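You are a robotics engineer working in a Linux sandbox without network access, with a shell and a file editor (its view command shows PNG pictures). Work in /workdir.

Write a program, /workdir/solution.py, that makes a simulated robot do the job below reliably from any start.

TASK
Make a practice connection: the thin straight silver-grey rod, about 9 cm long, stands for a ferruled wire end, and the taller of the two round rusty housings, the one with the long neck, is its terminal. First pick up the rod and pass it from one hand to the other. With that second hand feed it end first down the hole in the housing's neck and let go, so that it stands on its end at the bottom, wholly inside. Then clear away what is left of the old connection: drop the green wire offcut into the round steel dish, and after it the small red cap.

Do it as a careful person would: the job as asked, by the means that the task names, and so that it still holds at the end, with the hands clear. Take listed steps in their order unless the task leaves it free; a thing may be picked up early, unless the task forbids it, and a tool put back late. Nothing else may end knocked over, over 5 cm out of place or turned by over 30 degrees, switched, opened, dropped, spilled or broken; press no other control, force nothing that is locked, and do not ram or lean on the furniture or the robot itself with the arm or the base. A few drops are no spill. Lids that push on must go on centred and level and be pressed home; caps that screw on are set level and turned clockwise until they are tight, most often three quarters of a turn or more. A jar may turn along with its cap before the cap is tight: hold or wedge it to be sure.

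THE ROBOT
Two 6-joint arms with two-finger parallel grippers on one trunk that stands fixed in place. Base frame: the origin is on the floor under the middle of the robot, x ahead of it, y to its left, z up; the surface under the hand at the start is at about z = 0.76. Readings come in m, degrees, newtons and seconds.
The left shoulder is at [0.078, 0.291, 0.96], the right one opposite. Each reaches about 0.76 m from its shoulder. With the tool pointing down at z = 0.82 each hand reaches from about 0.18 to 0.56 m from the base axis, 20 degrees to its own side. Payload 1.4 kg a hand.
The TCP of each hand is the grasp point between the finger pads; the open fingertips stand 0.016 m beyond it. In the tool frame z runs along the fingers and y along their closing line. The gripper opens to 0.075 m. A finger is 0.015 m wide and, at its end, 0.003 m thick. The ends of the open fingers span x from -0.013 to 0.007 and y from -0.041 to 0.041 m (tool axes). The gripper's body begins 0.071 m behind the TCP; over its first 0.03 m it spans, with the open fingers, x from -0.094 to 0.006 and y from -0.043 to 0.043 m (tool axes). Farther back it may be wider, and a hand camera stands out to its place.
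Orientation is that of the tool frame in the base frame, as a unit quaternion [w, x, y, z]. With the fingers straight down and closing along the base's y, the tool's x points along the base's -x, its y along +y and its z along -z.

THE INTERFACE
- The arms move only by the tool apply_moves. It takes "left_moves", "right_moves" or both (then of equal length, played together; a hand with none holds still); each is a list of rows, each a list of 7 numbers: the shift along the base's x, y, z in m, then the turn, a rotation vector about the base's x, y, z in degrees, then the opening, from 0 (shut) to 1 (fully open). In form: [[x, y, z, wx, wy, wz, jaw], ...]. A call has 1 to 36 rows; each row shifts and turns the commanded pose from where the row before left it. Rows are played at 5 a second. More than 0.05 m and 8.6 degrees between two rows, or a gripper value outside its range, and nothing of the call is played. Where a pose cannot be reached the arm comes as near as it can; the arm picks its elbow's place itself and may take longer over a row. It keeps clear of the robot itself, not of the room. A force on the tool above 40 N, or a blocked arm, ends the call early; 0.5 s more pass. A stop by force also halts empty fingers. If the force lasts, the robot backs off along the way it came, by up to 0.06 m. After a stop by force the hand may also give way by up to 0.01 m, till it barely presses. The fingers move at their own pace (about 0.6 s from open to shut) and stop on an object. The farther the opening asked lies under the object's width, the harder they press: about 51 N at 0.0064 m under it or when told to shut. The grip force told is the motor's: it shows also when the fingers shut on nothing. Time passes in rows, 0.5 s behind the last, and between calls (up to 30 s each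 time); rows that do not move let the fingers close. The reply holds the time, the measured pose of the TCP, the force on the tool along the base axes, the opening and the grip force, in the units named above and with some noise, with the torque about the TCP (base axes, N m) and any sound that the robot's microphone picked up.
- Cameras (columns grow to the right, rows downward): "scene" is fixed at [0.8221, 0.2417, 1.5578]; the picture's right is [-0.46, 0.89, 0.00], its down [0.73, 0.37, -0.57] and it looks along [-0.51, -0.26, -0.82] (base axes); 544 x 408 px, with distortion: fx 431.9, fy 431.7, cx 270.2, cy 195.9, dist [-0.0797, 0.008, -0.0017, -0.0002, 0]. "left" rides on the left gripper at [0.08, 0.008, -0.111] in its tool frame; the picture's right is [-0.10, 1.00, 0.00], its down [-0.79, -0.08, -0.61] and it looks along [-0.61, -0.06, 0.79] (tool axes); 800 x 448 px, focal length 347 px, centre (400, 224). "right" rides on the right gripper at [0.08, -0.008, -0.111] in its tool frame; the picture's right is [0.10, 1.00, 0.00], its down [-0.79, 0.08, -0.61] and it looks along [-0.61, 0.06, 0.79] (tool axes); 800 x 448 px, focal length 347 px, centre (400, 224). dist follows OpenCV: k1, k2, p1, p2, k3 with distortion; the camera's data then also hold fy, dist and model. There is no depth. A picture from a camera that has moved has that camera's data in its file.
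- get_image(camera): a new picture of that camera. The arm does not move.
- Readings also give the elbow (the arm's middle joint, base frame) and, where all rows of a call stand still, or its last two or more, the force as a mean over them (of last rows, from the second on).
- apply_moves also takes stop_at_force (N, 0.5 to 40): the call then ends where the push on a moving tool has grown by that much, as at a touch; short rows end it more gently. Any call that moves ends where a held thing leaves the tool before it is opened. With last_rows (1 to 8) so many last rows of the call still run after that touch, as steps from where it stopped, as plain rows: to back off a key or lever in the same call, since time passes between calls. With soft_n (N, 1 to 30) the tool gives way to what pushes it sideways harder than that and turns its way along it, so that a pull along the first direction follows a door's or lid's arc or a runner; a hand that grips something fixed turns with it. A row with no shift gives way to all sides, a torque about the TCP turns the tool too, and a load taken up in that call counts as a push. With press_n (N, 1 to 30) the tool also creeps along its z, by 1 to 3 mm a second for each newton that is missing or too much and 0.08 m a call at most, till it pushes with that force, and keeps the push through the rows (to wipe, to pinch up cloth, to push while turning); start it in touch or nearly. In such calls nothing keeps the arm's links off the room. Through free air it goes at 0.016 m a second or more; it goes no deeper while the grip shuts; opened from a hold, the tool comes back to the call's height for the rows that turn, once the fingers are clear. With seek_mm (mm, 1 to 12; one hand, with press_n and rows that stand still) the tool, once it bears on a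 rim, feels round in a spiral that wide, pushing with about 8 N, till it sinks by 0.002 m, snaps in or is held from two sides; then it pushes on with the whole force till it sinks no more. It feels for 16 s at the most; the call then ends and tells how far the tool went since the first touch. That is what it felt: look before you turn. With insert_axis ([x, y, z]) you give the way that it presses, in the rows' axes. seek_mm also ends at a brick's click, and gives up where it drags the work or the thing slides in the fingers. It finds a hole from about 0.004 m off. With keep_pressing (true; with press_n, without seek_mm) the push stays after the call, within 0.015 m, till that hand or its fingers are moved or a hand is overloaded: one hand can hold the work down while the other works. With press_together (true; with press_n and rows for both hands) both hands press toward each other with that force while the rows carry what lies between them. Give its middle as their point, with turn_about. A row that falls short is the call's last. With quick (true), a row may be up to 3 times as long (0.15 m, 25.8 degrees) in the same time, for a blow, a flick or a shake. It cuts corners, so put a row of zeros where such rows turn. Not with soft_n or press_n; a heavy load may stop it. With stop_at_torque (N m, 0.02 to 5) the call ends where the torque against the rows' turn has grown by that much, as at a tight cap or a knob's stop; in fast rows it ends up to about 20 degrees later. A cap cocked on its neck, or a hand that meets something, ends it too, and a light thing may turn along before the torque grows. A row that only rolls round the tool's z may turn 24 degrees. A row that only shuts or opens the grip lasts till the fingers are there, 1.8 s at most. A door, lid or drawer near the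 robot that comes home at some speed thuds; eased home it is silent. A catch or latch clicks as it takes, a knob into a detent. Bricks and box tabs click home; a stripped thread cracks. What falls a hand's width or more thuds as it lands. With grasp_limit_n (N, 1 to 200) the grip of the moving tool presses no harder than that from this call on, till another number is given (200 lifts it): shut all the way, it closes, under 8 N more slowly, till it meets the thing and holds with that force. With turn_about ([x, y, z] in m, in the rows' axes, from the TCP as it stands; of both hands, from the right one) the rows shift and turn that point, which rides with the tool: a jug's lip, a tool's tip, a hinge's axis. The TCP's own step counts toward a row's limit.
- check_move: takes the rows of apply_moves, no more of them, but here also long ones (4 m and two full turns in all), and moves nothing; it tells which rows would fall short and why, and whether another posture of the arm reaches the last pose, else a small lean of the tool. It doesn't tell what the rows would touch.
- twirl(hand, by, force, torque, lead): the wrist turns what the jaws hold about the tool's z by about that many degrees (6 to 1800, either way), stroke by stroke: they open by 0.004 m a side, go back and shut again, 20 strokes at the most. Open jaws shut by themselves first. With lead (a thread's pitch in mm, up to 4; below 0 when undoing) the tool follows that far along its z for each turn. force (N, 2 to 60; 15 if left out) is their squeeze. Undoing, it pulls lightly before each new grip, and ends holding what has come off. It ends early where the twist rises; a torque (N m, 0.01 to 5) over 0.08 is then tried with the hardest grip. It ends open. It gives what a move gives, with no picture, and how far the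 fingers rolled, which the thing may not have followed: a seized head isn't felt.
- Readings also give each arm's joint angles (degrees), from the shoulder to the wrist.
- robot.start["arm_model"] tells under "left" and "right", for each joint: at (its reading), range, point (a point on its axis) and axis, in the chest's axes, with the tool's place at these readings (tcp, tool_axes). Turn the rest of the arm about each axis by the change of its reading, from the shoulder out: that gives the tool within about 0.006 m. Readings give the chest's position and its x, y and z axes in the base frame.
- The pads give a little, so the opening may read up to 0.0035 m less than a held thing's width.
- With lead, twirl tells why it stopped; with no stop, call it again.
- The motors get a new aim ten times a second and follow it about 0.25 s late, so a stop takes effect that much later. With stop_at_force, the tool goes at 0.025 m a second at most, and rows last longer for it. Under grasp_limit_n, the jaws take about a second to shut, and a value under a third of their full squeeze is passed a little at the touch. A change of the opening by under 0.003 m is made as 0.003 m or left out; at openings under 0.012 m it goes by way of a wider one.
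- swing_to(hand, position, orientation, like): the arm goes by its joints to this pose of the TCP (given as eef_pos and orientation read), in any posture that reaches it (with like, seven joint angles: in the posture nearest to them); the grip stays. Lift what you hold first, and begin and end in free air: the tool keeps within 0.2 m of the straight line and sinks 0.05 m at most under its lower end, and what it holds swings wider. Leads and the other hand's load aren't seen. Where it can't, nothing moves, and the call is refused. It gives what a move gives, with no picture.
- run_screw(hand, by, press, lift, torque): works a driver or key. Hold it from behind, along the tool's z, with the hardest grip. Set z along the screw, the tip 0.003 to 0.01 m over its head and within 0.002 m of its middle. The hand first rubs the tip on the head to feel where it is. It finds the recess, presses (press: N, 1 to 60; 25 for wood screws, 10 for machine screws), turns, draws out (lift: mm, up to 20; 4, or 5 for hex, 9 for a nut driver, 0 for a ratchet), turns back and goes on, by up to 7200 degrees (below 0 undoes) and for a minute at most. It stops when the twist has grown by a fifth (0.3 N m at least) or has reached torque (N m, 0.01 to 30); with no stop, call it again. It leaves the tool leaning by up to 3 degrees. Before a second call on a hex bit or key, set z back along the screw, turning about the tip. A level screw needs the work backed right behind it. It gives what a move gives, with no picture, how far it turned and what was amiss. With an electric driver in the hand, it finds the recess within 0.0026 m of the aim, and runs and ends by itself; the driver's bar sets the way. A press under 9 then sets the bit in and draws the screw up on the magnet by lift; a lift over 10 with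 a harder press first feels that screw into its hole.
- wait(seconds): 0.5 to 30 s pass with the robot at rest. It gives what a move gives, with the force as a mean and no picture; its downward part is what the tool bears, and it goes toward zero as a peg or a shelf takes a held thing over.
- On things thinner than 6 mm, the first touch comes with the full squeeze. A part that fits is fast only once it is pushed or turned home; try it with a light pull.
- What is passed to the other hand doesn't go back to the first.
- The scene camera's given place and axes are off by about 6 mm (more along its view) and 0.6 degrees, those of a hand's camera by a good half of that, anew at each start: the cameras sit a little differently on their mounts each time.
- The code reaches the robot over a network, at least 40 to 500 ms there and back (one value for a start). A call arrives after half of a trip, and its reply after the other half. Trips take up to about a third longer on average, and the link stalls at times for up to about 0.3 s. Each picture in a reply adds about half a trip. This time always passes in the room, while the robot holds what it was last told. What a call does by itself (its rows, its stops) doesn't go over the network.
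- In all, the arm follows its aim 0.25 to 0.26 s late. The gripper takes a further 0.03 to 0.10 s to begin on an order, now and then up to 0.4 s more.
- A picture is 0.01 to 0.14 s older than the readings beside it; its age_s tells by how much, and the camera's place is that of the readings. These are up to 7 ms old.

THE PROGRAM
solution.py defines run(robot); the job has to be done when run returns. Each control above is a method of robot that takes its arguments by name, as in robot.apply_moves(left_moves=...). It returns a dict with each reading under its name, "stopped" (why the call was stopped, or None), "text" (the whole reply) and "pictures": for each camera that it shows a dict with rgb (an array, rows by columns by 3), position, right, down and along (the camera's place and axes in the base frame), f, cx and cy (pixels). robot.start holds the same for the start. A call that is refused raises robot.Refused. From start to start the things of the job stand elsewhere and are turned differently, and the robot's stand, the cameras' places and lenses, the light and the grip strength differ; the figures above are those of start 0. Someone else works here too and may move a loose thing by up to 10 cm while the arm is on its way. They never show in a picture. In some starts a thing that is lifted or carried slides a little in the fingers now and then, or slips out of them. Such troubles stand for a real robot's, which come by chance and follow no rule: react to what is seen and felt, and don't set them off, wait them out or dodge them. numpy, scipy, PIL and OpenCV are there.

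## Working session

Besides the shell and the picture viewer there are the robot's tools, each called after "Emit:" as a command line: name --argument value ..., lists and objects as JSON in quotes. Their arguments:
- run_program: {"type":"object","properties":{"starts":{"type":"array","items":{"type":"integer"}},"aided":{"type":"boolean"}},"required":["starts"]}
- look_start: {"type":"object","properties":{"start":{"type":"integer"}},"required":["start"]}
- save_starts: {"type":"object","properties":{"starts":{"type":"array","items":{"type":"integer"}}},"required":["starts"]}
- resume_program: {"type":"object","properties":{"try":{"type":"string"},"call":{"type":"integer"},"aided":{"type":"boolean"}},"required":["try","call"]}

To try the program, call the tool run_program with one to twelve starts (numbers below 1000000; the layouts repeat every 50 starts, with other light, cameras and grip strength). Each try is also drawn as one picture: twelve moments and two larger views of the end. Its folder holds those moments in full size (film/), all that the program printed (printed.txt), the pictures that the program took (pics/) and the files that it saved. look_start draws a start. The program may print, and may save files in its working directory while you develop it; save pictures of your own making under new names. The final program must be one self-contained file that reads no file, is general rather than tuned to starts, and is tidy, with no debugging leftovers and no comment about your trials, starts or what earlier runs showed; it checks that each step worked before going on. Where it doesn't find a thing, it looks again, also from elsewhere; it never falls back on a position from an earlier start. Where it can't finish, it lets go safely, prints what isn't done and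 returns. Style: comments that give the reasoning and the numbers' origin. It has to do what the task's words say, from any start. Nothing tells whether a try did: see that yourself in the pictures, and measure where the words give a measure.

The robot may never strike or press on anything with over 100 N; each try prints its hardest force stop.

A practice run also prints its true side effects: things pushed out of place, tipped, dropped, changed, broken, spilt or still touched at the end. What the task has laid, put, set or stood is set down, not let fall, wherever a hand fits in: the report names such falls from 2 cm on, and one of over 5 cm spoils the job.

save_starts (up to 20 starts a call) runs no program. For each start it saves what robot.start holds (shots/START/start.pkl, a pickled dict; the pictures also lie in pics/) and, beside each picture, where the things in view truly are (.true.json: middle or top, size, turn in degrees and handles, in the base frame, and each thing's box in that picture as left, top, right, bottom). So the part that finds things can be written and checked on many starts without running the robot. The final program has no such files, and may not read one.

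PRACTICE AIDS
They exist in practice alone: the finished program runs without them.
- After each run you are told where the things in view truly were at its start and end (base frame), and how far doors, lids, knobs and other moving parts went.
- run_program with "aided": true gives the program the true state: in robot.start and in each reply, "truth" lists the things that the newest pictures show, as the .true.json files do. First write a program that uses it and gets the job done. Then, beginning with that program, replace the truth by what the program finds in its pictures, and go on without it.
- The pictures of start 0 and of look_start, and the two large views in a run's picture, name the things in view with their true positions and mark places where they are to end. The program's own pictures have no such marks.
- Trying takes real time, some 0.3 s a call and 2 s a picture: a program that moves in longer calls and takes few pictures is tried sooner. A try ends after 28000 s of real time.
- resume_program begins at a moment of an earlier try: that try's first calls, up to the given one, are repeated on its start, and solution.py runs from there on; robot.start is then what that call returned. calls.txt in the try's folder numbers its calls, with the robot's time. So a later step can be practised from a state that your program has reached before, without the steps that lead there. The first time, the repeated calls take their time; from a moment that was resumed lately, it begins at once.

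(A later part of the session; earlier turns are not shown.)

View /workdir/view/a.png

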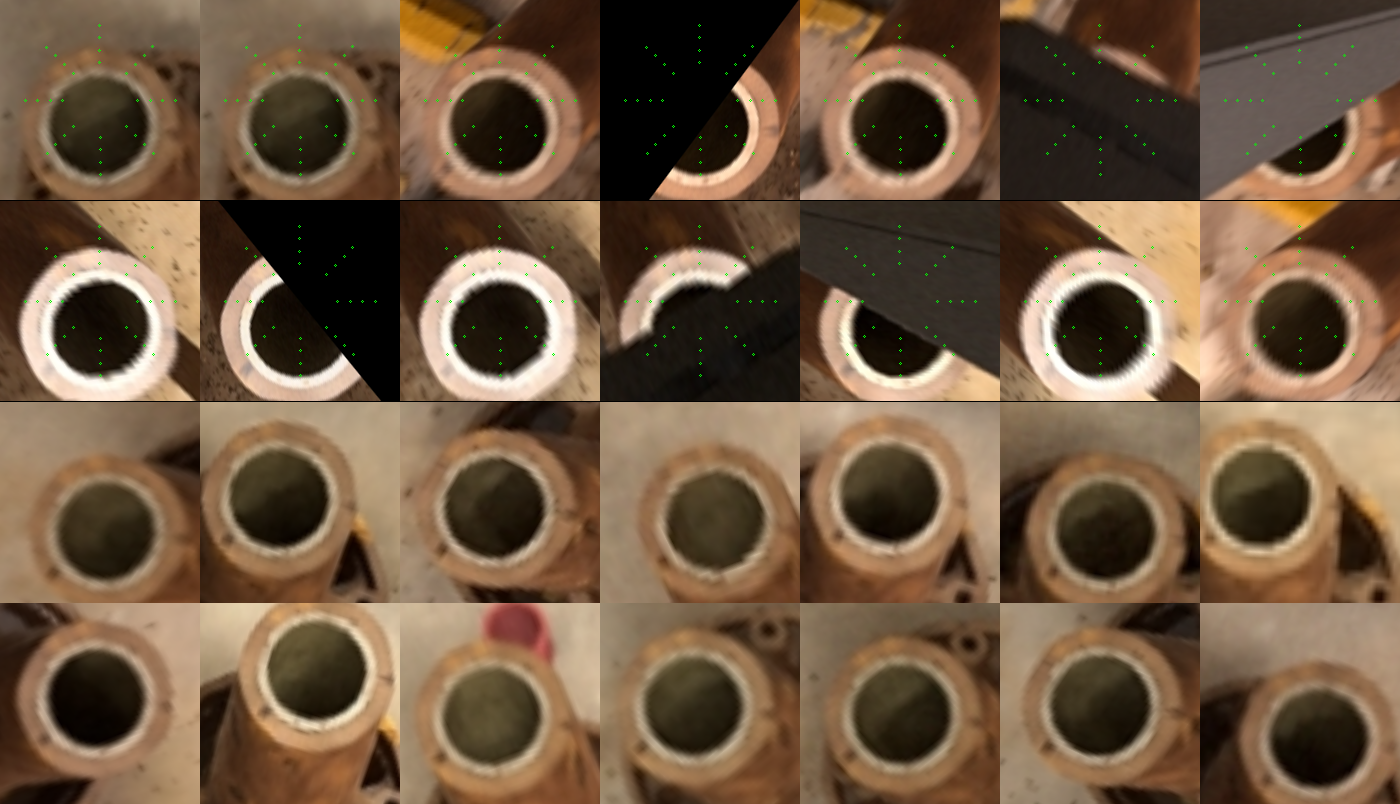

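View /workdir/view/b.png

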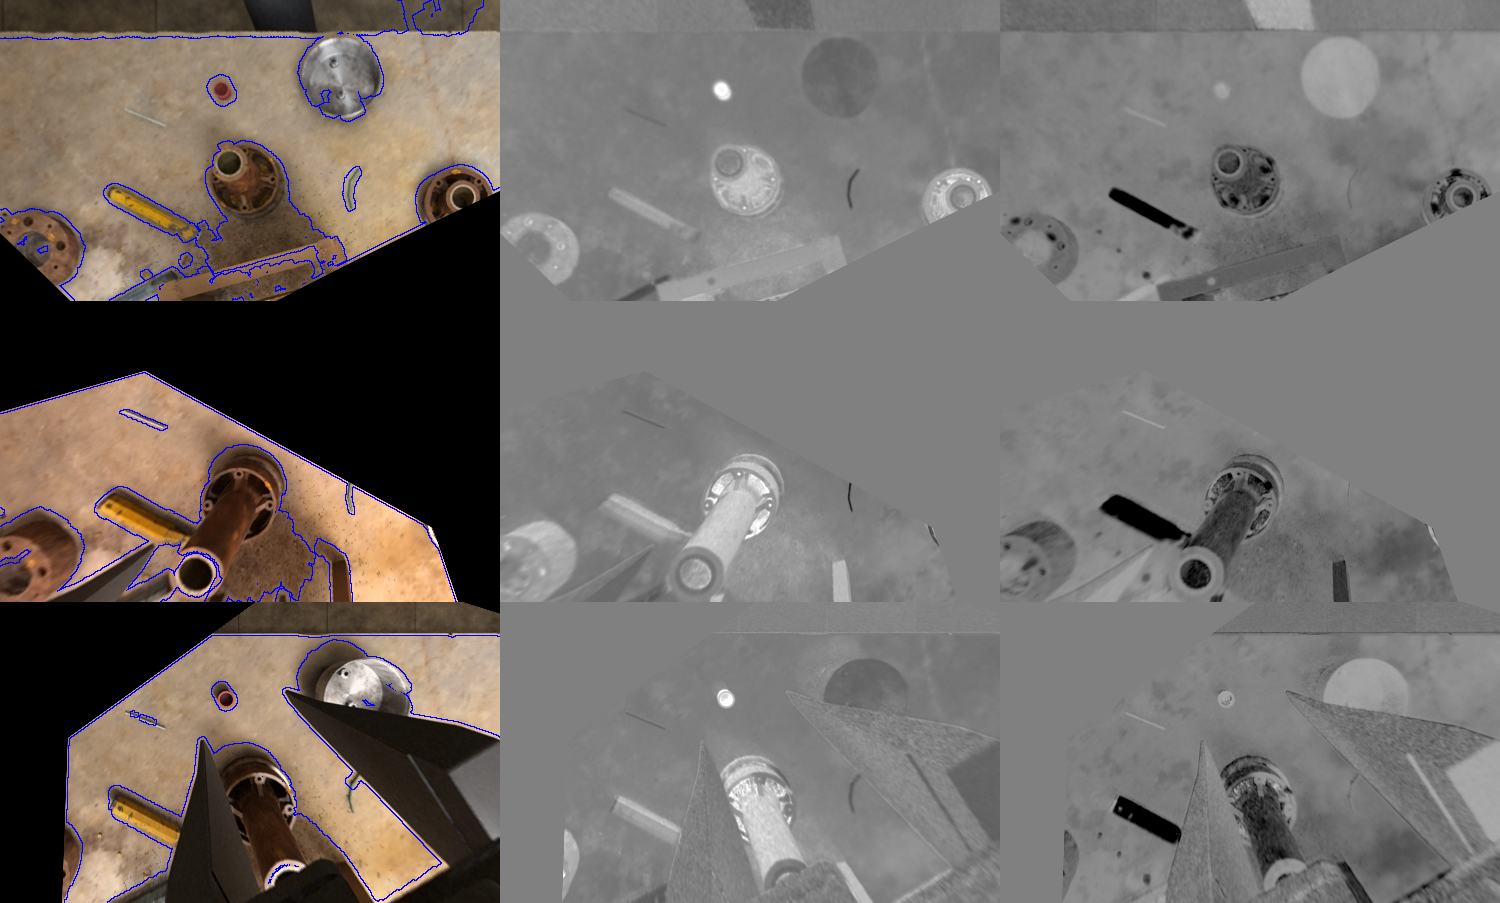

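```bash
cd /workdir; ls -la . dev dev/parts runs; cat dev/parts/10_base.py
```

```text
.:
total 76
drwxr-xr-x  9 agent agent  4096 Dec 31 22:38 .
drwxr-xr-x 22 root  root   4096 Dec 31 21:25 ..
drwxr-xr-x  2 agent agent  4096 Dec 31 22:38 __pycache__
drwxr-xr-x  4 agent agent  4096 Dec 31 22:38 dev
drwxr-xr-x  2 agent agent  4096 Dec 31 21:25 pics
drwxr-xr-x  6 agent agent  4096 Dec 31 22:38 runs
drwxr-xr-x 42 agent agent  4096 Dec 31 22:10 shots
-rw-r--r--  1 agent agent 35018 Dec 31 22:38 solution.py
drwxr-xr-x  3 agent agent  4096 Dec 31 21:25 start0
drwxr-xr-x  2 agent agent  4096 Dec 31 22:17 view

dev:
total 64
drwxr-xr-x 4 agent agent 4096 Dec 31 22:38 .
drwxr-xr-x 9 agent agent 4096 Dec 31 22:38 ..
drwxr-xr-x 2 agent agent 4096 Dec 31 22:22 __pycache__
-rw-r--r-- 1 agent agent 4816 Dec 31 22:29 ba.py
-rwxr-xr-x 1 agent agent  271 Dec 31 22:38 build.sh
-rw-r--r-- 1 agent agent  909 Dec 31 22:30 err.py
-rw-r--r-- 1 agent agent 1411 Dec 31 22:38 exp2.py
-rw-r--r-- 1 agent agent 2612 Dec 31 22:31 fit.py
-rw-r--r-- 1 agent agent 3909 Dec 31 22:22 kin.py
-rw-r--r-- 1 agent agent  948 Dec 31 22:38 lib.py
-rw-r--r-- 1 agent agent  934 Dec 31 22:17 lst.py
-rw-r--r-- 1 agent agent  540 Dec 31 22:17 mont.py
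drwxr-xr-x 2 agent agent 4096 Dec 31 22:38 parts
-rw-r--r-- 1 agent agent 2118 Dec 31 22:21 pnp0.py
-rw-r--r-- 1 agent agent 2211 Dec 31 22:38 rec.py

dev/parts:
total 44
drwxr-xr-x 2 agent agent  4096 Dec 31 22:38 .
drwxr-xr-x 4 agent agent  4096 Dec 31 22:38 ..
-rw-r--r-- 1 agent agent  7270 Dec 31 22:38 10_base.py
-rw-r--r-- 1 agent agent 14871 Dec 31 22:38 20_survey.py
-rw-r--r-- 1 agent agent  1463 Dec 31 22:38 30_find.py
-rw-r--r-- 1 agent agent  7792 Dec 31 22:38 40_rig.py

runs:
total 24
drwxr-xr-x 6 agent agent 4096 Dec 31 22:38 .
drwxr-xr-x 9 agent agent 4096 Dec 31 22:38 ..
drwxr-xr-x 4 agent agent 4096 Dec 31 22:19 003_start0
drwxr-xr-x 4 agent agent 4096 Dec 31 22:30 004_start0
drwxr-xr-x 4 agent agent 4096 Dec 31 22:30 004_start11
drwxr-xr-x 4 agent agent 4096 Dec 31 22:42 005_start0
"""Pass a rod from hand to hand, stand it in the tall housing, and clear two scraps away."""
import cv2
import numpy as np
from scipy.optimize import least_squares
from scipy.spatial.transform import Rotation

# Lengths are metres and angles radians, unless a name or comment says otherwise.
DEG = np.pi / 180
UP = np.array([0.0, 0.0, 1.0])
HANDS = ("left", "right")
BENCH_Z = 0.76
# The part of the bench that is mapped: x from, x to, y from, y to.
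BENCH = (0.20, 0.80, -0.50, 0.50)
MAX_OPENING = 0.075


class Unfinished(Exception):
    """A step cannot be completed."""


# ---------------------------------------------------------------- geometry

def unit(v):
    return v / np.linalg.norm(v, axis=-1, keepdims=True)


def turn(vector):
    """Rotation matrices for rotation vectors."""
    return Rotation.from_rotvec(vector).as_matrix()


def turn_between(a, b):
    """Rotation vector, in base axes, from the orientation of pose a to that of pose b."""
    return Rotation.from_matrix(b[:3, :3] @ a[:3, :3].T).as_rotvec()


def make_pose(axes, place):
    """4 x 4 poses from axes (as columns) and places; both may come in stacks."""
    axes, place = np.asarray(axes), np.asarray(place)
    pose = np.zeros(np.broadcast_shapes(axes.shape[:-2], place.shape[:-1]) + (4, 4))
    pose[..., :3, :3], pose[..., :3, 3], pose[..., 3, 3] = axes, place, 1
    return pose


def shifted(pose, shift):
    return make_pose(pose[..., :3, :3], pose[..., :3, 3] + shift)


def to_base(pose, points):
    return np.asarray(points) @ pose[:3, :3].T + pose[:3, 3]


def to_local(pose, points):
    return (np.asarray(points) - pose[:3, 3]) @ pose[:3, :3]


def tool_axes(heading, tilt, side=0.0):
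    """Fingers down, then swung forward by tilt and sideways by side, facing the heading.

    The hand's camera trails behind the heading, so a forward tilt lowers it.
    """
    angles = np.stack(np.broadcast_arrays(heading, side, np.pi - tilt), -1)
    return Rotation.from_euler("ZXY", angles).as_matrix()


def grid(*ranges):
    """Every combination of the values given, as one flat array for each."""
    return [a.ravel() for a in np.meshgrid(*ranges, indexing="ij")]


# ---------------------------------------------------------------- kinematics

class Arm:
    """A yaw joint, three pitch joints and a two-joint wrist, sized from the arm model."""

    def __init__(self, name, start):
        model = start["arm_model"][name]
        points = np.array(model["point"]) + start["chest position"]
        # The model lists seven joints; its third is a dummy that never moves.
        q = np.delete(model["at"], 2) * DEG
        self.limits = np.delete(model["range"], 2, axis=0) * DEG
        self.side = 1 if name == "left" else -1
        self.base = np.append(points[0, :2], points[1, 2])
        self.offset = np.linalg.norm(points[1] - self.base)
        axis = np.array(model["axis"][5])
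        wrist = points[5] + axis * (axis @ (points[6] - points[5]))
        fore = points[4] - points[3]
        self.links = np.linalg.norm([points[3] - points[1], fore, wrist - points[4]], axis=1)
        self.crook = q[1] + q[2] - np.arctan2(np.linalg.norm(fore[:2]), fore[2])
        tcp = np.add(model["tcp"], start["chest position"])
        self.wrist_to_tcp = np.array(model["tool_axes"]) @ (tcp - wrist)
        # True angles less the readings, once calibrated; the limits hold for the readings.
        self.zero_errors = np.zeros(6)

    def chain(self, q):
        """The tool's pose at joint angles q, and a point on and the axis of each joint."""
        azimuth = -self.side * q[0]
        out = np.array([np.cos(azimuth), np.sin(azimuth), 0])
        across = np.array([-out[1], out[0], 0])
        pitches = np.cumsum(q[1:4]) - [0, self.crook, 0]
        ways = np.outer(np.sin(pitches), out) + np.outer(np.cos(pitches), UP)
        shoulder = self.base + self.offset * out
        elbow, forearm_end, wrist = shoulder + np.cumsum(ways * self.links[:, None], axis=0)
        link = np.column_stack([np.cross(across, ways[2]), across, ways[2]])
        axes = link @ turn([self.side * (np.pi / 2 - q[4]), 0, 0]) @ turn([0, 0, -self.side * q[5]])
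        points = np.array([self.base, shoulder, elbow, forearm_end, wrist, wrist])
        spins = np.array([-self.side * UP, across, across, across,
                          -self.side * link[:, 0], -self.side * axes[:, 2]])
        return make_pose(axes, wrist + axes @ self.wrist_to_tcp), points, spins

    def solve(self, pose):
        """Elbow-up joint angles for poses, and their margin to the nearest limit.

        A straight elbow counts as a limit. The margin is negative out of reach.
        """
        def dot(a, b):
            return np.sum(a * b, axis=-1)

        x, z = pose[..., :3, 0], pose[..., :3, 2]
        wrist = pose[..., :3, 3] - pose[..., :3, :3] @ self.wrist_to_tcp - self.base
        out = unit(wrist * [1, 1, 0])
        across = np.cross(UP, out)
        sine = np.clip(-dot(z, across), -0.9999, 0.9999)[..., None]
        cosine = np.sqrt(1 - sine ** 2)
        way = (z + across * sine) / cosine
        pitch = np.arctan2(dot(way, out), way[..., 2]) % (2 * np.pi)
        roll = np.arctan2(dot(x, across * cosine + way * sine), dot(x, np.cross(across, way)))
        upper, fore, last = self.links
        end = wrist - last * way - self.offset * out
        reach = (dot(end, end) - upper ** 2 - fore ** 2) / (2 * upper * fore)
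        bend = np.arccos(np.clip(reach, -1, 1))
        q1 = (np.arctan2(dot(end, out), end[..., 2])
              - np.arctan2(fore * np.sin(bend), upper + fore * np.cos(bend)))
        q2 = bend + self.crook
        q = np.stack([-self.side * np.arctan2(out[..., 1], out[..., 0]), q1, q2, pitch - q1 - q2,
                      np.pi / 2 - self.side * np.arcsin(sine[..., 0]), -self.side * roll], -1)
        read = q - self.zero_errors
        margin = np.minimum(read - self.limits[:, 0], self.limits[:, 1] - read).min(-1)
        # The first 16 degrees of bend give only 5 mm of reach, so they count for little.
        return q, np.minimum(margin, np.where(reach < 1, bend - 16 * DEG, -reach))

    def weight_torques(self, q):
        """Roughly what gravity puts on each joint (N m), for a light arm's masses."""
        tool, points, spins = self.chain(q)
        centres = np.vstack([(points[1:4] + points[2:5]) / 2, to_base(tool, [-0.034, 0, -0.096])])
        weights = -9.8 * np.outer([1.2, 1.0, 0.7, 0.9], UP)
        return np.array([np.cross(centres[first:] - point, weights[first:]).sum(0) @ spin
                         for first, point, spin in zip((0, 0, 1, 2, 3, 3), points, spins)])


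class Reading:
    """What the motors of one arm tell, and what bends it away from that."""

    def __init__(self, arm, q, tool, commanded):
        self.arm, self.q, self.tool = arm, q, tool
        self.as_read = np.linalg.inv(arm.chain(q)[0]) @ tool
        torques = arm.weight_torques(q)
        # Play is taken up on the side of the weight. The yaw joint bears none: it
        # rests on the side that it was last pushed to, which its lag gives away.
        push = torques / 0.1
        push[0] = (arm.solve(commanded)[0][0] - q[0]) / 0.002
        self.causes = np.hstack([np.eye(6), np.diag(torques), np.diag(np.tanh(push))])
```

```bash
cd /workdir; cat dev/parts/20_survey.py
```

```text
# ---------------------------------------------------------------- pictures

def blur(image, sigma):
    return cv2.GaussianBlur(image, (0, 0), sigma)


def blur_within(image, mask, sigma):
    return blur(image * mask, sigma) / (blur(mask, sigma) + 1e-6)


class Patch:
    """A level rectangle in the room, sampled in rows along x and columns along y."""

    def __init__(self, box, z, step):
        self.step, self.corner = step, np.array([box[0], box[2], z])
        x, y = np.meshgrid(np.arange(box[0], box[1], step), np.arange(box[2], box[3], step),
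                           indexing="ij")
        self.points = np.stack([x, y, np.full_like(x, z)], -1).astype(np.float32)

    def place(self, cells):
        cells = np.asarray(cells, float)
        return self.corner + self.step * np.concatenate([cells, 0 * cells[..., :1]], -1)


class View:
    """One picture with its lens and the best estimate of where it was taken."""

    def __init__(self, camera, picture, reading=None):
        self.camera, self.reading = camera, reading
        self.rgb = np.asarray(picture["rgb"])
        self.focal = np.array([picture["f"], picture.get("fy", picture["f"])], np.float32)
        # Array indices count from the middle of the first pixel.
        self.centre = np.array([picture["cx"], picture["cy"]], np.float32) - 0.5
        self.radial = [float(k) for k in picture.get("dist", (0, 0))[:2]]
        axes = np.column_stack([picture["right"], picture["down"], picture["along"]])
        self.given = make_pose(Rotation.from_matrix(axes).as_matrix(), picture["position"])
        self.pose = self.given
        self.tool = None
        self.bench_colour = None

    def project(self, points):
        """Pixels of points; what is behind the camera lands far outside the picture."""
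        points = np.asarray(points)
        local = to_local(self.pose.astype(points.dtype), points)
        xy = local[..., :2] / np.maximum(local[..., 2:], 1e-4)
        r2 = np.minimum(np.sum(xy ** 2, -1, keepdims=True), 2)
        return xy * (1 + self.radial[0] * r2 + self.radial[1] * r2 ** 2) * self.focal + self.centre

    def rays(self, pixels):
        bent = (np.asarray(pixels, float) - self.centre) / self.focal
        xy = bent
        for _ in range(5):
            r2 = np.sum(xy ** 2, -1, keepdims=True)
            xy = bent / (1 + self.radial[0] * r2 + self.radial[1] * r2 ** 2)
        return unit(np.concatenate([xy, np.ones_like(r2)], -1) @ self.pose[:3, :3].T)

    def on_level(self, pixels, z):
        rays, eye = self.rays(pixels), self.pose[:3, 3]
        return eye + rays * ((z - eye[2]) / np.minimum(rays[..., 2:], -1e-6))

    def sample(self, image, points):
        """The values of an image of this view at a 2-D array of points; 0 outside it."""
        pixels = np.clip(self.project(points), -9, 9999).astype(np.float32)
        return cv2.remap(image, pixels, None, cv2.INTER_LINEAR)

    def coarseness(self, points):
        """The length on a level surface that one pixel covers, along the line of sight."""
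        sight = points - self.pose[:3, 3].astype(np.float32)
        return np.sum(sight ** 2, -1) / np.maximum(-sight[..., 2], 1e-4) / self.focal[0]

    def colours(self, sigma=0.0):
        """Log brightness, redness (r over g) and blueness (b over g), less the bench's own.

        Measured against the bench, they do not depend on exposure or colour cast.
        """
        rgb = self.rgb.astype(np.float32)
        r, g, b = cv2.split(np.log((blur(rgb, sigma) if sigma else rgb) + 4))
        values = cv2.merge([(r + g + b) / 3, r - g, b - g])
        return values if self.bench_colour is None else values - self.bench_colour

    def learn_bench_colour(self):
        """The bench is the one large light and warm surface in the middle of the room."""
        points = Patch(BENCH, BENCH_Z, 0.005).points[20:]
        values = self.sample(self.colours(1.0), points).reshape(-1, 3)
        warm = values[(values[:, 0] > 4.2) & (values[:, 1] - values[:, 2] > 0.12)]
        if len(warm) < 50:
            warm = values[values[:, 0] > 0] if np.any(values[:, 0] > 0) else np.array([[5, .15, -.2]])
        self.bench_colour = np.median(warm, axis=0).astype(np.float32)

    def bare_bench(self):
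        """1 where the picture has the bench's colours, in light or soft shade."""
        light, red, blue = cv2.split(self.colours(1.2))
        bare = (light > -0.55) & (abs(red) < 0.16) & (blue > -0.35) & (blue - red < 0.24)
        bare &= self.rgb.min(-1) < 235
        return cv2.erode(bare.astype(np.uint8), np.ones((7, 7)), borderValue=0).astype(np.float32)


# ---------------------------------------------------------------- self-calibration

class Survey:
    """Finds where the cameras and fingers truly are, from the mottling of the bench.

    The readings are off by degrees, but mostly through constant joint offsets, sag and
    play. Spots of the bench that are matched between pictures must meet in its plane;
    a bundle adjustment picks the arm errors, camera mounts and a small slack for each
    picture that make them do so.
    """

    # Expected value and spread of each arm's errors, by joint: offset, sag per N m, play.
    ARM_MEAN = DEG * np.array([0, 0, 0, 0, 0, 0, 0, .05, .15, .4, .4, 0, -.16, 0, 0, 0, 0, 0])
    ARM_SPREAD = DEG * np.array([1.5, 1, 1, 3, 2, 3, .01, .1, .2, .3, .3, .3, .05, .01, .01, .2, .2, .2])
    SLACK = DEG * np.array([0.1, 0.08, 0.08, 0.2, 0.2, 0.15])
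    # A mount's turn and shift in camera axes; the interface gives these sizes.
    HAND_MOUNT = np.array([0.006, 0.006, 0.006, 0.002, 0.002, 0.004])
    SCENE_MOUNT = np.array([0.01, 0.01, 0.01, 0.005, 0.005, 0.009])
    # Where these sit among the unknowns; six slacks for each picture follow them.
    ARM = {"left": slice(0, 18), "right": slice(18, 36)}
    MOUNT = {"left": slice(36, 42), "right": slice(42, 48), "scene": slice(48, 54)}

    def __init__(self):
        self.views = []
        self.mean = np.concatenate([self.ARM_MEAN, self.ARM_MEAN, np.zeros(18)])
        self.spread = np.concatenate([self.ARM_SPREAD, self.ARM_SPREAD,
                                      self.HAND_MOUNT, self.HAND_MOUNT, self.SCENE_MOUNT])
        self.x = self.mean.copy()
        self.matches = []       # (view, other view, rays in the one, rays in the other)
        self.fingertips = {}    # hand: (a view of it, points in the tool, their pixels)
        self.latest = {}        # hand: its last view
        self.cells = Patch(BENCH, BENCH_Z, 0.01).points

    def add(self, view):
        view.learn_bench_colour()
        view.slack = slice(len(self.x), len(self.x) + 6)
        view.index = len(self.views)
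        self.views.append(view)
        self.x, self.mean = np.append(self.x, np.zeros(6)), np.append(self.mean, np.zeros(6))
        self.spread = np.append(self.spread, self.SLACK)
        self.latest[view.camera] = view
        self._place(view)
        view.bare = view.bare_bench().astype(np.uint8)

    def calibrate(self):
        """Register all pictures so far, from a wide search to a narrow one."""
        for step, radius, scale in ((0.002, 24, 0.006), (0.002, 7, 0.0015), (0.001, 5, 0.0005)):
            patch = Patch(BENCH, BENCH_Z, step)
            maps = {view: self._texture(view, patch) for view in self.views}
            self.matches = []
            for view in self.views:
                for other in self._partners(view, self.views[:view.index], 6):
                    self._match(view, other, patch, maps[view], maps[other], radius)
            self._adjust(scale, 10)

    def register(self, view):
        """Place a new picture; after calibration it is known to a few millimetres already."""
        self.add(view)
        seen = self.cells[self._cover(view) > 0]
        if len(seen) < 30:
            return
        low, high = seen.min(0) - 0.01, seen.max(0) + 0.01
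        patch = Patch((low[0], high[0], low[1], high[1]), BENCH_Z, 0.001)
        own = self._texture(view, patch)
        for other in self._partners(view, self.views[:-1], 4):
            self._match(view, other, patch, own, self._texture(other, patch), 9)
        self._adjust(0.0005, 5)

    def joint_errors(self, hand, reading):
        """True joint angles less the read ones; the last picture's slack fades with distance."""
        errors = reading.causes @ self.x[self.ARM[hand]]
        last = self.latest.get(hand)
        if last is not None:
            errors += self.x[last.slack] * np.exp(-np.sum((reading.q - last.reading.q) ** 2) / 0.5)
        return errors

    def _place(self, view):
        """Set the view's pose; return its twist (turn, shift) for a change of each unknown."""
        mount = self.x[self.MOUNT[view.camera]]
        mount = make_pose(turn(mount[:3]), mount[3:])
        slope = np.zeros((6, len(self.x)))
        view.pose = view.given @ mount
        if view.reading is not None:
            reading, arm = view.reading, self.ARM[view.camera]
            errors = reading.causes @ self.x[arm] + self.x[view.slack]
            tool, points, spins = reading.arm.chain(reading.q + errors)
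            view.tool = tool @ reading.as_read
            view.pose = view.tool @ np.linalg.inv(reading.tool) @ view.pose
            slope[:, view.slack] = np.hstack([spins, np.cross(spins, view.pose[:3, 3] - points)]).T
            slope[:, arm] = slope[:, view.slack] @ reading.causes
        slope[:, self.MOUNT[view.camera]] = np.kron(np.eye(2), view.pose[:3, :3])
        return slope

    def _cover(self, view, points=None):
        """1 where the view shows bare bench finely enough to make out the mottling."""
        points = self.cells if points is None else points
        limit = 0.004 if view.reading is None else 0.003
        return (view.sample(view.bare, points) * (view.coarseness(points) < limit)).astype(np.float32)

    def _partners(self, view, others, count):
        """Pictures that share much bench with this one and were taken from elsewhere."""
        own = self._cover(view)

        def worth(other):
            apart = np.linalg.norm(other.pose[:3, 3] - view.pose[:3, 3])
            return np.sum(own * self._cover(other)) * min(1.0, 0.2 + apart / 0.15)

        return sorted(others, key=worth, reverse=True)[:count]

    def _texture(self, view, patch):
        """The bench from above, band-passed to its mottling of about 5 to 30 mm."""
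        mask = self._cover(view, patch.points)
        light = view.sample(view.colours(0.7)[..., 0], patch.points)
        fine, broad = (blur_within(light, mask, size / patch.step) for size in (0.0015, 0.007))
        return (fine - broad) * mask, mask

    def _match(self, view, other, patch, own, theirs, radius):
        """Correlate 44 mm squares of two textures, up to radius cells apart."""
        half = round(0.022 / patch.step)
        size = (2 * half + 1,) * 2
        usable = (cv2.blur(own[1], size) > 0.85) & (cv2.blur(theirs[1], size) > 0.75)
        padded = np.pad(theirs[0], radius)
        pairs = []
        for i, j in zip(*grid(*(np.arange(half, n - half, half) for n in usable.shape))):
            if not usable[i, j]:
                continue
            window = padded[i - half:i + half + 2 * radius + 1, j - half:j + half + 2 * radius + 1]
            square = own[0][i - half:i + half + 1, j - half:j + half + 1]
            score = cv2.matchTemplate(window, square, cv2.TM_CCOEFF_NORMED)
            peak = peak_of(score)
            if peak is not None and score.max() > 0.55:
                pairs.append([(i, j), peak + (i - radius, j - radius)])
        if len(pairs) >= 4:
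            spots = patch.place(pairs)
            self.matches.append((view, other, to_local(view.pose, spots[:, 0]),
                                 to_local(other.pose, spots[:, 1])))

    @staticmethod
    def _hit(view, rays):
        """Where camera rays meet the bench, and how that moves with the camera's twist."""
        rays = rays @ view.pose[:3, :3].T
        sight = rays * (BENCH_Z - view.pose[2, 3]) / rays[:, 2:]
        slide = np.tile(np.eye(3)[:2], (len(rays), 1, 1))
        slide[:, :, 2] = -rays[:, :2] / rays[:, 2:]
        return (view.pose[:3, 3] + sight)[:, :2], np.concatenate(
            [np.cross(sight[:, None], slide), slide], -1)

    def _adjust(self, scale, rounds):
        """Gauss-Newton with weights that narrow down to scale, so false matches drop out."""
        for remaining in reversed(range(rounds)):
            slopes = np.vstack([self._place(view) for view in self.views])
            hessian, gradient = np.zeros((len(slopes),) * 2), np.zeros(len(slopes))
            width = scale * (1 + 7 * (remaining / rounds) ** 2)
            for view, other, rays, other_rays in self.matches:
                (spots, slope), (others, other_slope) = self._hit(view, rays), self._hit(other, other_rays)
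                miss = spots - others
                # Neighbouring squares overlap and share errors, so each counts a fifth.
                weight = 0.2 / (scale * (1 + np.sum(miss ** 2, -1) / width ** 2)) ** 2
                slope = np.concatenate([slope, -other_slope], -1).reshape(-1, 12)
                weighted = slope.T * np.repeat(weight, 2)
                rows = np.concatenate([6 * v.index + np.arange(6) for v in (view, other)])
                hessian[np.ix_(rows, rows)] += weighted @ slope
                gradient[rows] += weighted @ miss.ravel()
            hessian = slopes.T @ hessian @ slopes + np.diag(self.spread ** -2.0)
            gradient = slopes.T @ gradient + (self.x - self.mean) / self.spread ** 2
            for hand, (view, points, pixels) in self.fingertips.items():
                local = to_local(view.pose, to_base(view.tool, points))
                slide = np.tile(np.eye(3)[:2], (len(local), 1, 1))
                slide[:, :, 2] = -local[:, :2] / local[:, 2:]
                # Scaled so that half a pixel is one standard error.
                slide *= 2 * view.focal[0] / local[:, 2, None, None]
                slope = -np.concatenate([np.cross(local[:, None], slide), slide], -1).reshape(-1, 6)
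                miss = 2 * (view.project(to_base(view.tool, points)) - pixels).ravel()
                hessian[self.MOUNT[hand], self.MOUNT[hand]] += slope.T @ slope
                gradient[self.MOUNT[hand]] += slope.T @ miss
            self.x = self.x - np.linalg.solve(hessian, gradient)
        for view in self.views:
            self._place(view)


def peak_of(score):
    """The highest cell to a fraction of a cell, or None where it lies on the border."""
    i, j = np.unravel_index(score.argmax(), score.shape)
    if not (0 < i < score.shape[0] - 1 and 0 < j < score.shape[1] - 1):
        return None
    return np.array([index + 0.5 * (a - c) / min(a - 2 * b + c, -1e-9) for index, (a, b, c)
                     in ((i, score[i - 1:i + 2, j]), (j, score[i, j - 1:j + 2]))])
```

```bash
cd /workdir; cat dev/parts/30_find.py dev/parts/40_rig.py; cat dev/build.sh dev/rec.py dev/lib.py dev/exp2.py
```

```text
# ---------------------------------------------------------------- finding things

# The middle of a fingertip's end as its own camera sees it, for an open hand (tool axes).
FINGERTIPS = np.array([[0.0065, -0.039, 0.014], [0.0065, 0.039, 0.014]])


def find_fingertips(views):
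    """Pixels of both tips in pictures of one open hand, or None.

    The fingers keep their place in the picture and stay dark, while everything behind
    them is light in one picture or another.
    """
    light = np.max([cv2.cvtColor(view.rgb, cv2.COLOR_RGB2GRAY) for view in views], axis=0)
    tips, zoom, half = [], 4, 24
    for u, v in np.round(views[0].project(to_base(views[0].tool, FINGERTIPS))).astype(int):
        window = cv2.resize(light[v - half:v + half, u - half:u + half], None, fx=zoom, fy=zoom,
                            interpolation=cv2.INTER_CUBIC)
        dark, behind = np.percentile(window, [3, 60])
        _, labels, stats, _ = cv2.connectedComponentsWithStats(
            (window < (dark + behind) / 2).astype(np.uint8))
        if behind < dark + 40 or len(stats) < 2:
            return None
        rows, columns = np.nonzero(labels == 1 + stats[1:, cv2.CC_STAT_AREA].argmax())
        end = rows < rows.min() + 3 * zoom
        if rows.min() == 0 or np.ptp(columns[end]) > 12 * zoom:
            return None
        tips.append((np.array([columns[end].mean(), rows.min()]) + 0.5) / zoom - 0.5 + (u - half, v - half))
    return np.array(tips)


# ---------------------------------------------------------------- moving the arms

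class Stopped(Exception):
    """The robot ended a move early."""


class Rig:
    """Moves the hands to true poses and keeps the calibration up to date."""

    # A joint sticks until its command leads by about this much.
    FRICTION = DEG * np.array([0.2, 0.5, 0.45, 0.3, 0.3, 0.25])

    def __init__(self, robot):
        self.robot, self.state = robot, robot.start
        self.arms = {hand: Arm(hand, robot.start) for hand in HANDS}
        # Rows are steps from the commanded pose, which the robot does not report.
        self.commanded = {hand: self._read_pose(hand) for hand in HANDS}
        self.opening = {hand: robot.start[hand + "_opening"] for hand in HANDS}
        self.survey = Survey()

    def _read_pose(self, hand):
        w, x, y, z = self.state[hand + "_orientation"]
        return make_pose(Rotation.from_quat([x, y, z, w]).as_matrix(), self.state[hand + "_eef_pos"])

    def reading(self, hand):
        q = np.delete(self.state[hand + "_joint angles"], 2) * DEG
        return Reading(self.arms[hand], q, self._read_pose(hand), self.commanded[hand])

    def tool(self, hand):
        """The true pose of the TCP."""
        reading = self.reading(hand)
        q = reading.q + self.survey.joint_errors(hand, reading)
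        return reading.arm.chain(q)[0] @ reading.as_read

    def picture(self, camera):
        """A new picture, not yet registered."""
        if camera == "scene":
            return View(camera, self.robot.get_image(camera=camera)["pictures"][camera])
        # The picture is older than the readings, so the arm has to be at rest.
        self.state = self.robot.wait(seconds=0.5)
        picture = self.robot.get_image(camera=camera)["pictures"][camera]
        return View(camera, picture, self.reading(camera))

    def look(self, camera):
        view = self.picture(camera)
        self.survey.register(view)
        return view

    def _play(self, hand, poses, **options):
        """Send the commanded pose through poses, in calls of up to 36 rows."""
        rows, last = [], self.commanded[hand]
        for pose in poses:
            step = np.append((pose - last)[:3, 3], turn_between(last, pose) / DEG)
            # A row may be 0.05 m and 8.6 degrees long.
            count = 1 + int(max(np.linalg.norm(step[:3]) / 0.045, np.linalg.norm(step[3:]) / 8))
            rows += [[*(step / count).tolist(), self.opening[hand] / MAX_OPENING]] * count
            last = pose
        self.commanded[hand] = last
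        for first in range(0, len(rows), 36):
            self.state = self.robot.apply_moves(**{hand + "_moves": rows[first:first + 36]}, **options)
            if self.state["stopped"]:
                reason = self.state["stopped"]
                self._find_command(hand)
                raise Stopped(reason)

    def _find_command(self, hand):
        """After a stop the command is unknown; a swing to where the hand is sets it anew."""
        self.commanded[hand] = self._read_pose(hand)
        try:
            self.state = self.robot.swing_to(hand=hand, position=self.state[hand + "_eef_pos"],
                                             orientation=self.state[hand + "_orientation"])
        except self.robot.Refused:
            pass

    def follow(self, hand, path):
        """Take the tool through true poses, each joint's command leading it by its friction."""
        arm, now = self.arms[hand], self.reading(hand)
        last = arm.solve(now.tool)[0]
        lead = arm.solve(self.commanded[hand])[0] - last
        last = last + self.survey.joint_errors(hand, now)
        poses = []
        for pose in path:
            q = arm.solve(pose)[0]
            way = np.sign(q - last) * (abs(q - last) > 0.04 * DEG)
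            # A joint that goes on the same way keeps a larger lead that it has needed.
            keep = np.clip(lead * way, self.FRICTION, 4 * self.FRICTION)
            lead = np.where(way != 0, way * keep, lead)
            there = Reading(arm, q - arm.zero_errors, pose, arm.chain(q - arm.zero_errors + lead)[0])
            poses.append(arm.chain(q - self.survey.joint_errors(hand, there) + lead)[0])
            last = q
        self._play(hand, poses)

    def line(self, hand, goal, step=0.015):
        """Move straight to a true pose; rows of this length are played at five a second."""
        start = self.tool(hand)
        shift, spin = (goal - start)[:3, 3], turn_between(start, goal)
        count = 1 + int(max(np.linalg.norm(shift) / step, np.linalg.norm(spin) / (5 * DEG)))
        parts = np.arange(1, count + 1)[:, None] / count
        self.follow(hand, make_pose(turn(parts * spin) @ start[:3, :3], start[:3, 3] + parts * shift))

    def settle(self, hand, goal, tolerance=0.001, tries=5):
        """Nudge the tool until it rests at a true pose; return what is still missing."""
        for _ in range(tries):
            if np.linalg.norm((goal - self.tool(hand))[:3, 3]) < tolerance:
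                break
            self.line(hand, goal)
        return (goal - self.tool(hand))[:3, 3]

    def grip(self, hand, opening, force=200):
        self.opening[hand] = opening
        self._play(hand, [self.commanded[hand]], grasp_limit_n=force)

    def joint_path(self, hand, start, goal):
        """Poses along an even turn of the joints, which stays within their limits."""
        arm = self.arms[hand]
        first, last = arm.solve(start)[0], arm.solve(goal)[0]
        count = 2 + int(max(abs(last - first).max() / (5 * DEG),
                            np.linalg.norm((goal - start)[:3, 3]) / 0.025))
        # Eased at both ends, so that nothing held is jerked.
        parts = (1 - np.cos(np.linspace(0, np.pi, count + 2)[1:])) / 2
        return np.array([arm.chain(first + part * (last - first))[0] for part in parts])

    def swing(self, hand, goal):
        self.follow(hand, self.joint_path(hand, self.tool(hand), goal))

    def parking(self, hand):
        """High on the hand's own side, clear of the other arm and of the room's sides."""
        side = self.arms[hand].side
        return make_pose(tool_axes(0, 0), [0.27, 0.34 * side, 1.0])

    def calibrate(self):
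        """Photograph the bench from postures that tell the joints' errors apart."""
        survey, start = self.survey, self.robot.start
        survey.add(View("scene", start["pictures"]["scene"]))
        for hand in HANDS:
            survey.add(View(hand, start["pictures"][hand], self.reading(hand)))
        for hand in HANDS:
            self.swing(hand, self.parking(hand))
        survey.add(self.picture("scene"))
        # x, y to the hand's own side, z; heading to that side, tilt and side swing in degrees.
        # All keep the hand 6 cm or more above the tall housing, the highest thing in reach.
        tour = ((0.42, 0.24, 0.98, 0, 12, 0), (0.44, 0.17, 0.96, 55, 0, -14),
                (0.43, 0.10, 0.97, -25, 25, 0), (0.31, 0.09, 0.96, -30, 0, 0),
                (0.42, 0.20, 0.96, -105, 0, 12))
        for hand in HANDS:
            side = self.arms[hand].side
            self.grip(hand, MAX_OPENING)
            views = []
            for x, y, z, heading, tilt, swing in tour:
                axes = tool_axes(side * heading * DEG, tilt * DEG, side * swing * DEG)
                self.swing(hand, make_pose(axes, [x, side * y, z]))
                views.append(self.picture(hand))
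                survey.add(views[-1])
            tips = find_fingertips(views)
            if tips is not None:
                survey.fingertips[hand] = (views[0], FINGERTIPS, tips)
            self.swing(hand, self.parking(hand))
        survey.calibrate()
        for hand in HANDS:
            self.arms[hand].zero_errors = survey.x[survey.ARM[hand]][:6].copy()
#!/bin/bash
# build.sh [experiment.py] : dev build with recorder; "final" : clean build
cd /workdir
if [ "$1" = final ]; then cat dev/parts/*.py > solution.py; else cat dev/parts/*.py $1 dev/rec.py > solution.py; fi
python3 -m py_compile solution.py && wc -l solution.py


# ======== dev only
import pickle, traceback, time
np.set_printoptions(linewidth=200, suppress=True, precision=4)
VIEWS = []; CALLS = []; RIGS = []
_vinit = View.__init__
def _vi(self, *a, **k):
    _vinit(self, *a, **k); self.tag = ' < '.join(f.name for f in reversed(traceback.extract_stack()[-7:-1]) if f.name not in ('picture', 'look', 'run', '_run', '<module>')); self.call = len(CALLS)
    self.truth = CALLS[-1][2].get('truth') if CALLS else None; self.tools = {h: RIGS[0].tool(h) for h in HANDS} if RIGS else None; VIEWS.append(self)
View.__init__ = _vi
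_rinit = Rig.__init__
def _ri(self, *a, **k):
    _rinit(self, *a, **k); RIGS.append(self)
Rig.__init__ = _ri
class Rec:
    def __init__(s, r): s._r = r; s.start = r.start; s.Refused = r.Refused
    def __getattr__(s, n):
        def f(**k):
            try: o = getattr(s._r, n)(**k)
            except s.Refused as e: print('   [refused', len(CALLS), n, e, ']'); raise
            CALLS.append((n, k, {a: b for a, b in o.items() if a != 'pictures'}))
            if o.get('stopped'): print('   [stopped', len(CALLS), n, o['stopped'], ']')
            for key in o:
                if 'sound' in key or 'short' in key or 'heard' in key: print('   [note', len(CALLS), key, o[key], ']')
            return o
        return f
def truth(name):
    for c in reversed(CALLS):
        for t in c[2].get('truth') or []:
            if name in t['name']: return t
_run = run
def run(robot):
    t0 = time.time()
    try: _run(Rec(robot))
    finally:
        out = []
        for v in VIEWS:
            d = {k: x for k, x in v.__dict__.items() if k not in ('rgb', 'bare', 'reading')}
            d['png'] = cv2.imencode('.png', v.rgb)[1]
            if v.reading is not None: d['rd'] = {k: x for k, x in v.reading.__dict__.items() if k != 'arm'}
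            out.append(d)
        st = {k: x for k, x in robot.start.items() if k != 'pictures'}
        sv = RIGS[0].survey if RIGS else None
        pickle.dump(dict(views=out, calls=CALLS, start=st, x=sv and sv.x, tips=sv and {h: t[2] for h, t in sv.fingertips.items()}, extra=globals().get('EXTRA')), open('log.pkl', 'wb'))
        print('[real s', round(time.time() - t0), 'pictures', len(VIEWS), ']')
import glob,sys,pickle,os
src=''.join(open(f).read() for f in sorted(glob.glob('/workdir/dev/parts/*.py')))
open('/tmp/whole.py','w').write(src)
exec(compile(src,'/tmp/whole.py','exec'))
np.set_printoptions(linewidth=200,suppress=True,precision=3)
def quat(q): return Rotation.from_quat([q[1],q[2],q[3],q[0]]).as_matrix()
from mont import mont
def load(run):
    D=pickle.load(open(f'/workdir/runs/{run}/log.pkl','rb')); V=[]
    arms={h:Arm(h,D['start']) for h in HANDS}
    for d in D['views']:
        v=View.__new__(View); v.__dict__.update(d); v.rgb=cv2.imdecode(d['png'],1); v.reading=None
        if 'rd' in d:
            v.reading=Reading.__new__(Reading); v.reading.__dict__.update(d['rd']); v.reading.arm=arms[v.camera]
        if v.bench_colour is None: v.learn_bench_colour()
        v.bare=v.bare_bench().astype(np.uint8); V.append(v)
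    D['V']=V; D['arms']=arms
    return D
def bgr(v): return np.ascontiguousarray(v.rgb[...,::-1])

def run(robot):
    rig=Rig(robot); rig.calibrate(); S=rig.survey
    for h in HANDS: print(h,(S.x[S.ARM[h]]/DEG).round(2),S.x[S.MOUNT[h]][:3]/DEG,S.x[S.MOUNT[h]][3:]*1e3, h in S.fingertips)
    # profile pictures
    for h,o,s in(('left','right',1),('right','left',-1)):
        rig.grip(h,0.0); rig.swing(h,make_pose(tool_axes(0,0),[.38,.0,.93])); rig.look(h)
        rig.grip(o,0.0)
        for y,z,t,x in((-.16,.99,30,.33),(-.12,.97,40,.33)):
            T=make_pose(tool_axes(s*85*DEG,t*DEG),[x,s*y,z]); print('margin',rig.arms[o].solve(T)[1]/DEG)
            rig.swing(o,T); rig.look(o)
        rig.swing(o,rig.parking(o)); rig.swing(h,rig.parking(h))
    for h,s in(('right',-1),('left',1)):
      rig.grip(h,0.012)
      for tilt in(0,30,-15):
        R=tool_axes(0,tilt*DEG); p=np.array([.37,s*.33,.76])
        low=np.array([0,0,.016])
        T=lambda dz:make_pose(R,p+dz*UP-R@low)
        rig.swing(h,T(.1)); rig.line(h,T(.02)); rig.look(h)
        for dz in(.01,.006,.004,.002,0,-.002,-.004):
            rig.line(h,T(dz)); e=(rig.tool(h)-T(dz))[:3,3]
            if dz>0.003: rig.settle(h,T(dz))
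            print(h,tilt,dz,'first',(e*1e3).round(1),'tip',((to_base(rig.tool(h),low)-p)*1e3).round(1),rig.state[h+'_ft_force'])
        v=rig.look(h); print('   seen tip',((to_base(v.tool,low)-p)*1e3).round(1),(S.x[v.slack]/DEG).round(2))
        rig.line(h,T(.1))
      rig.swing(h,rig.parking(h))
```

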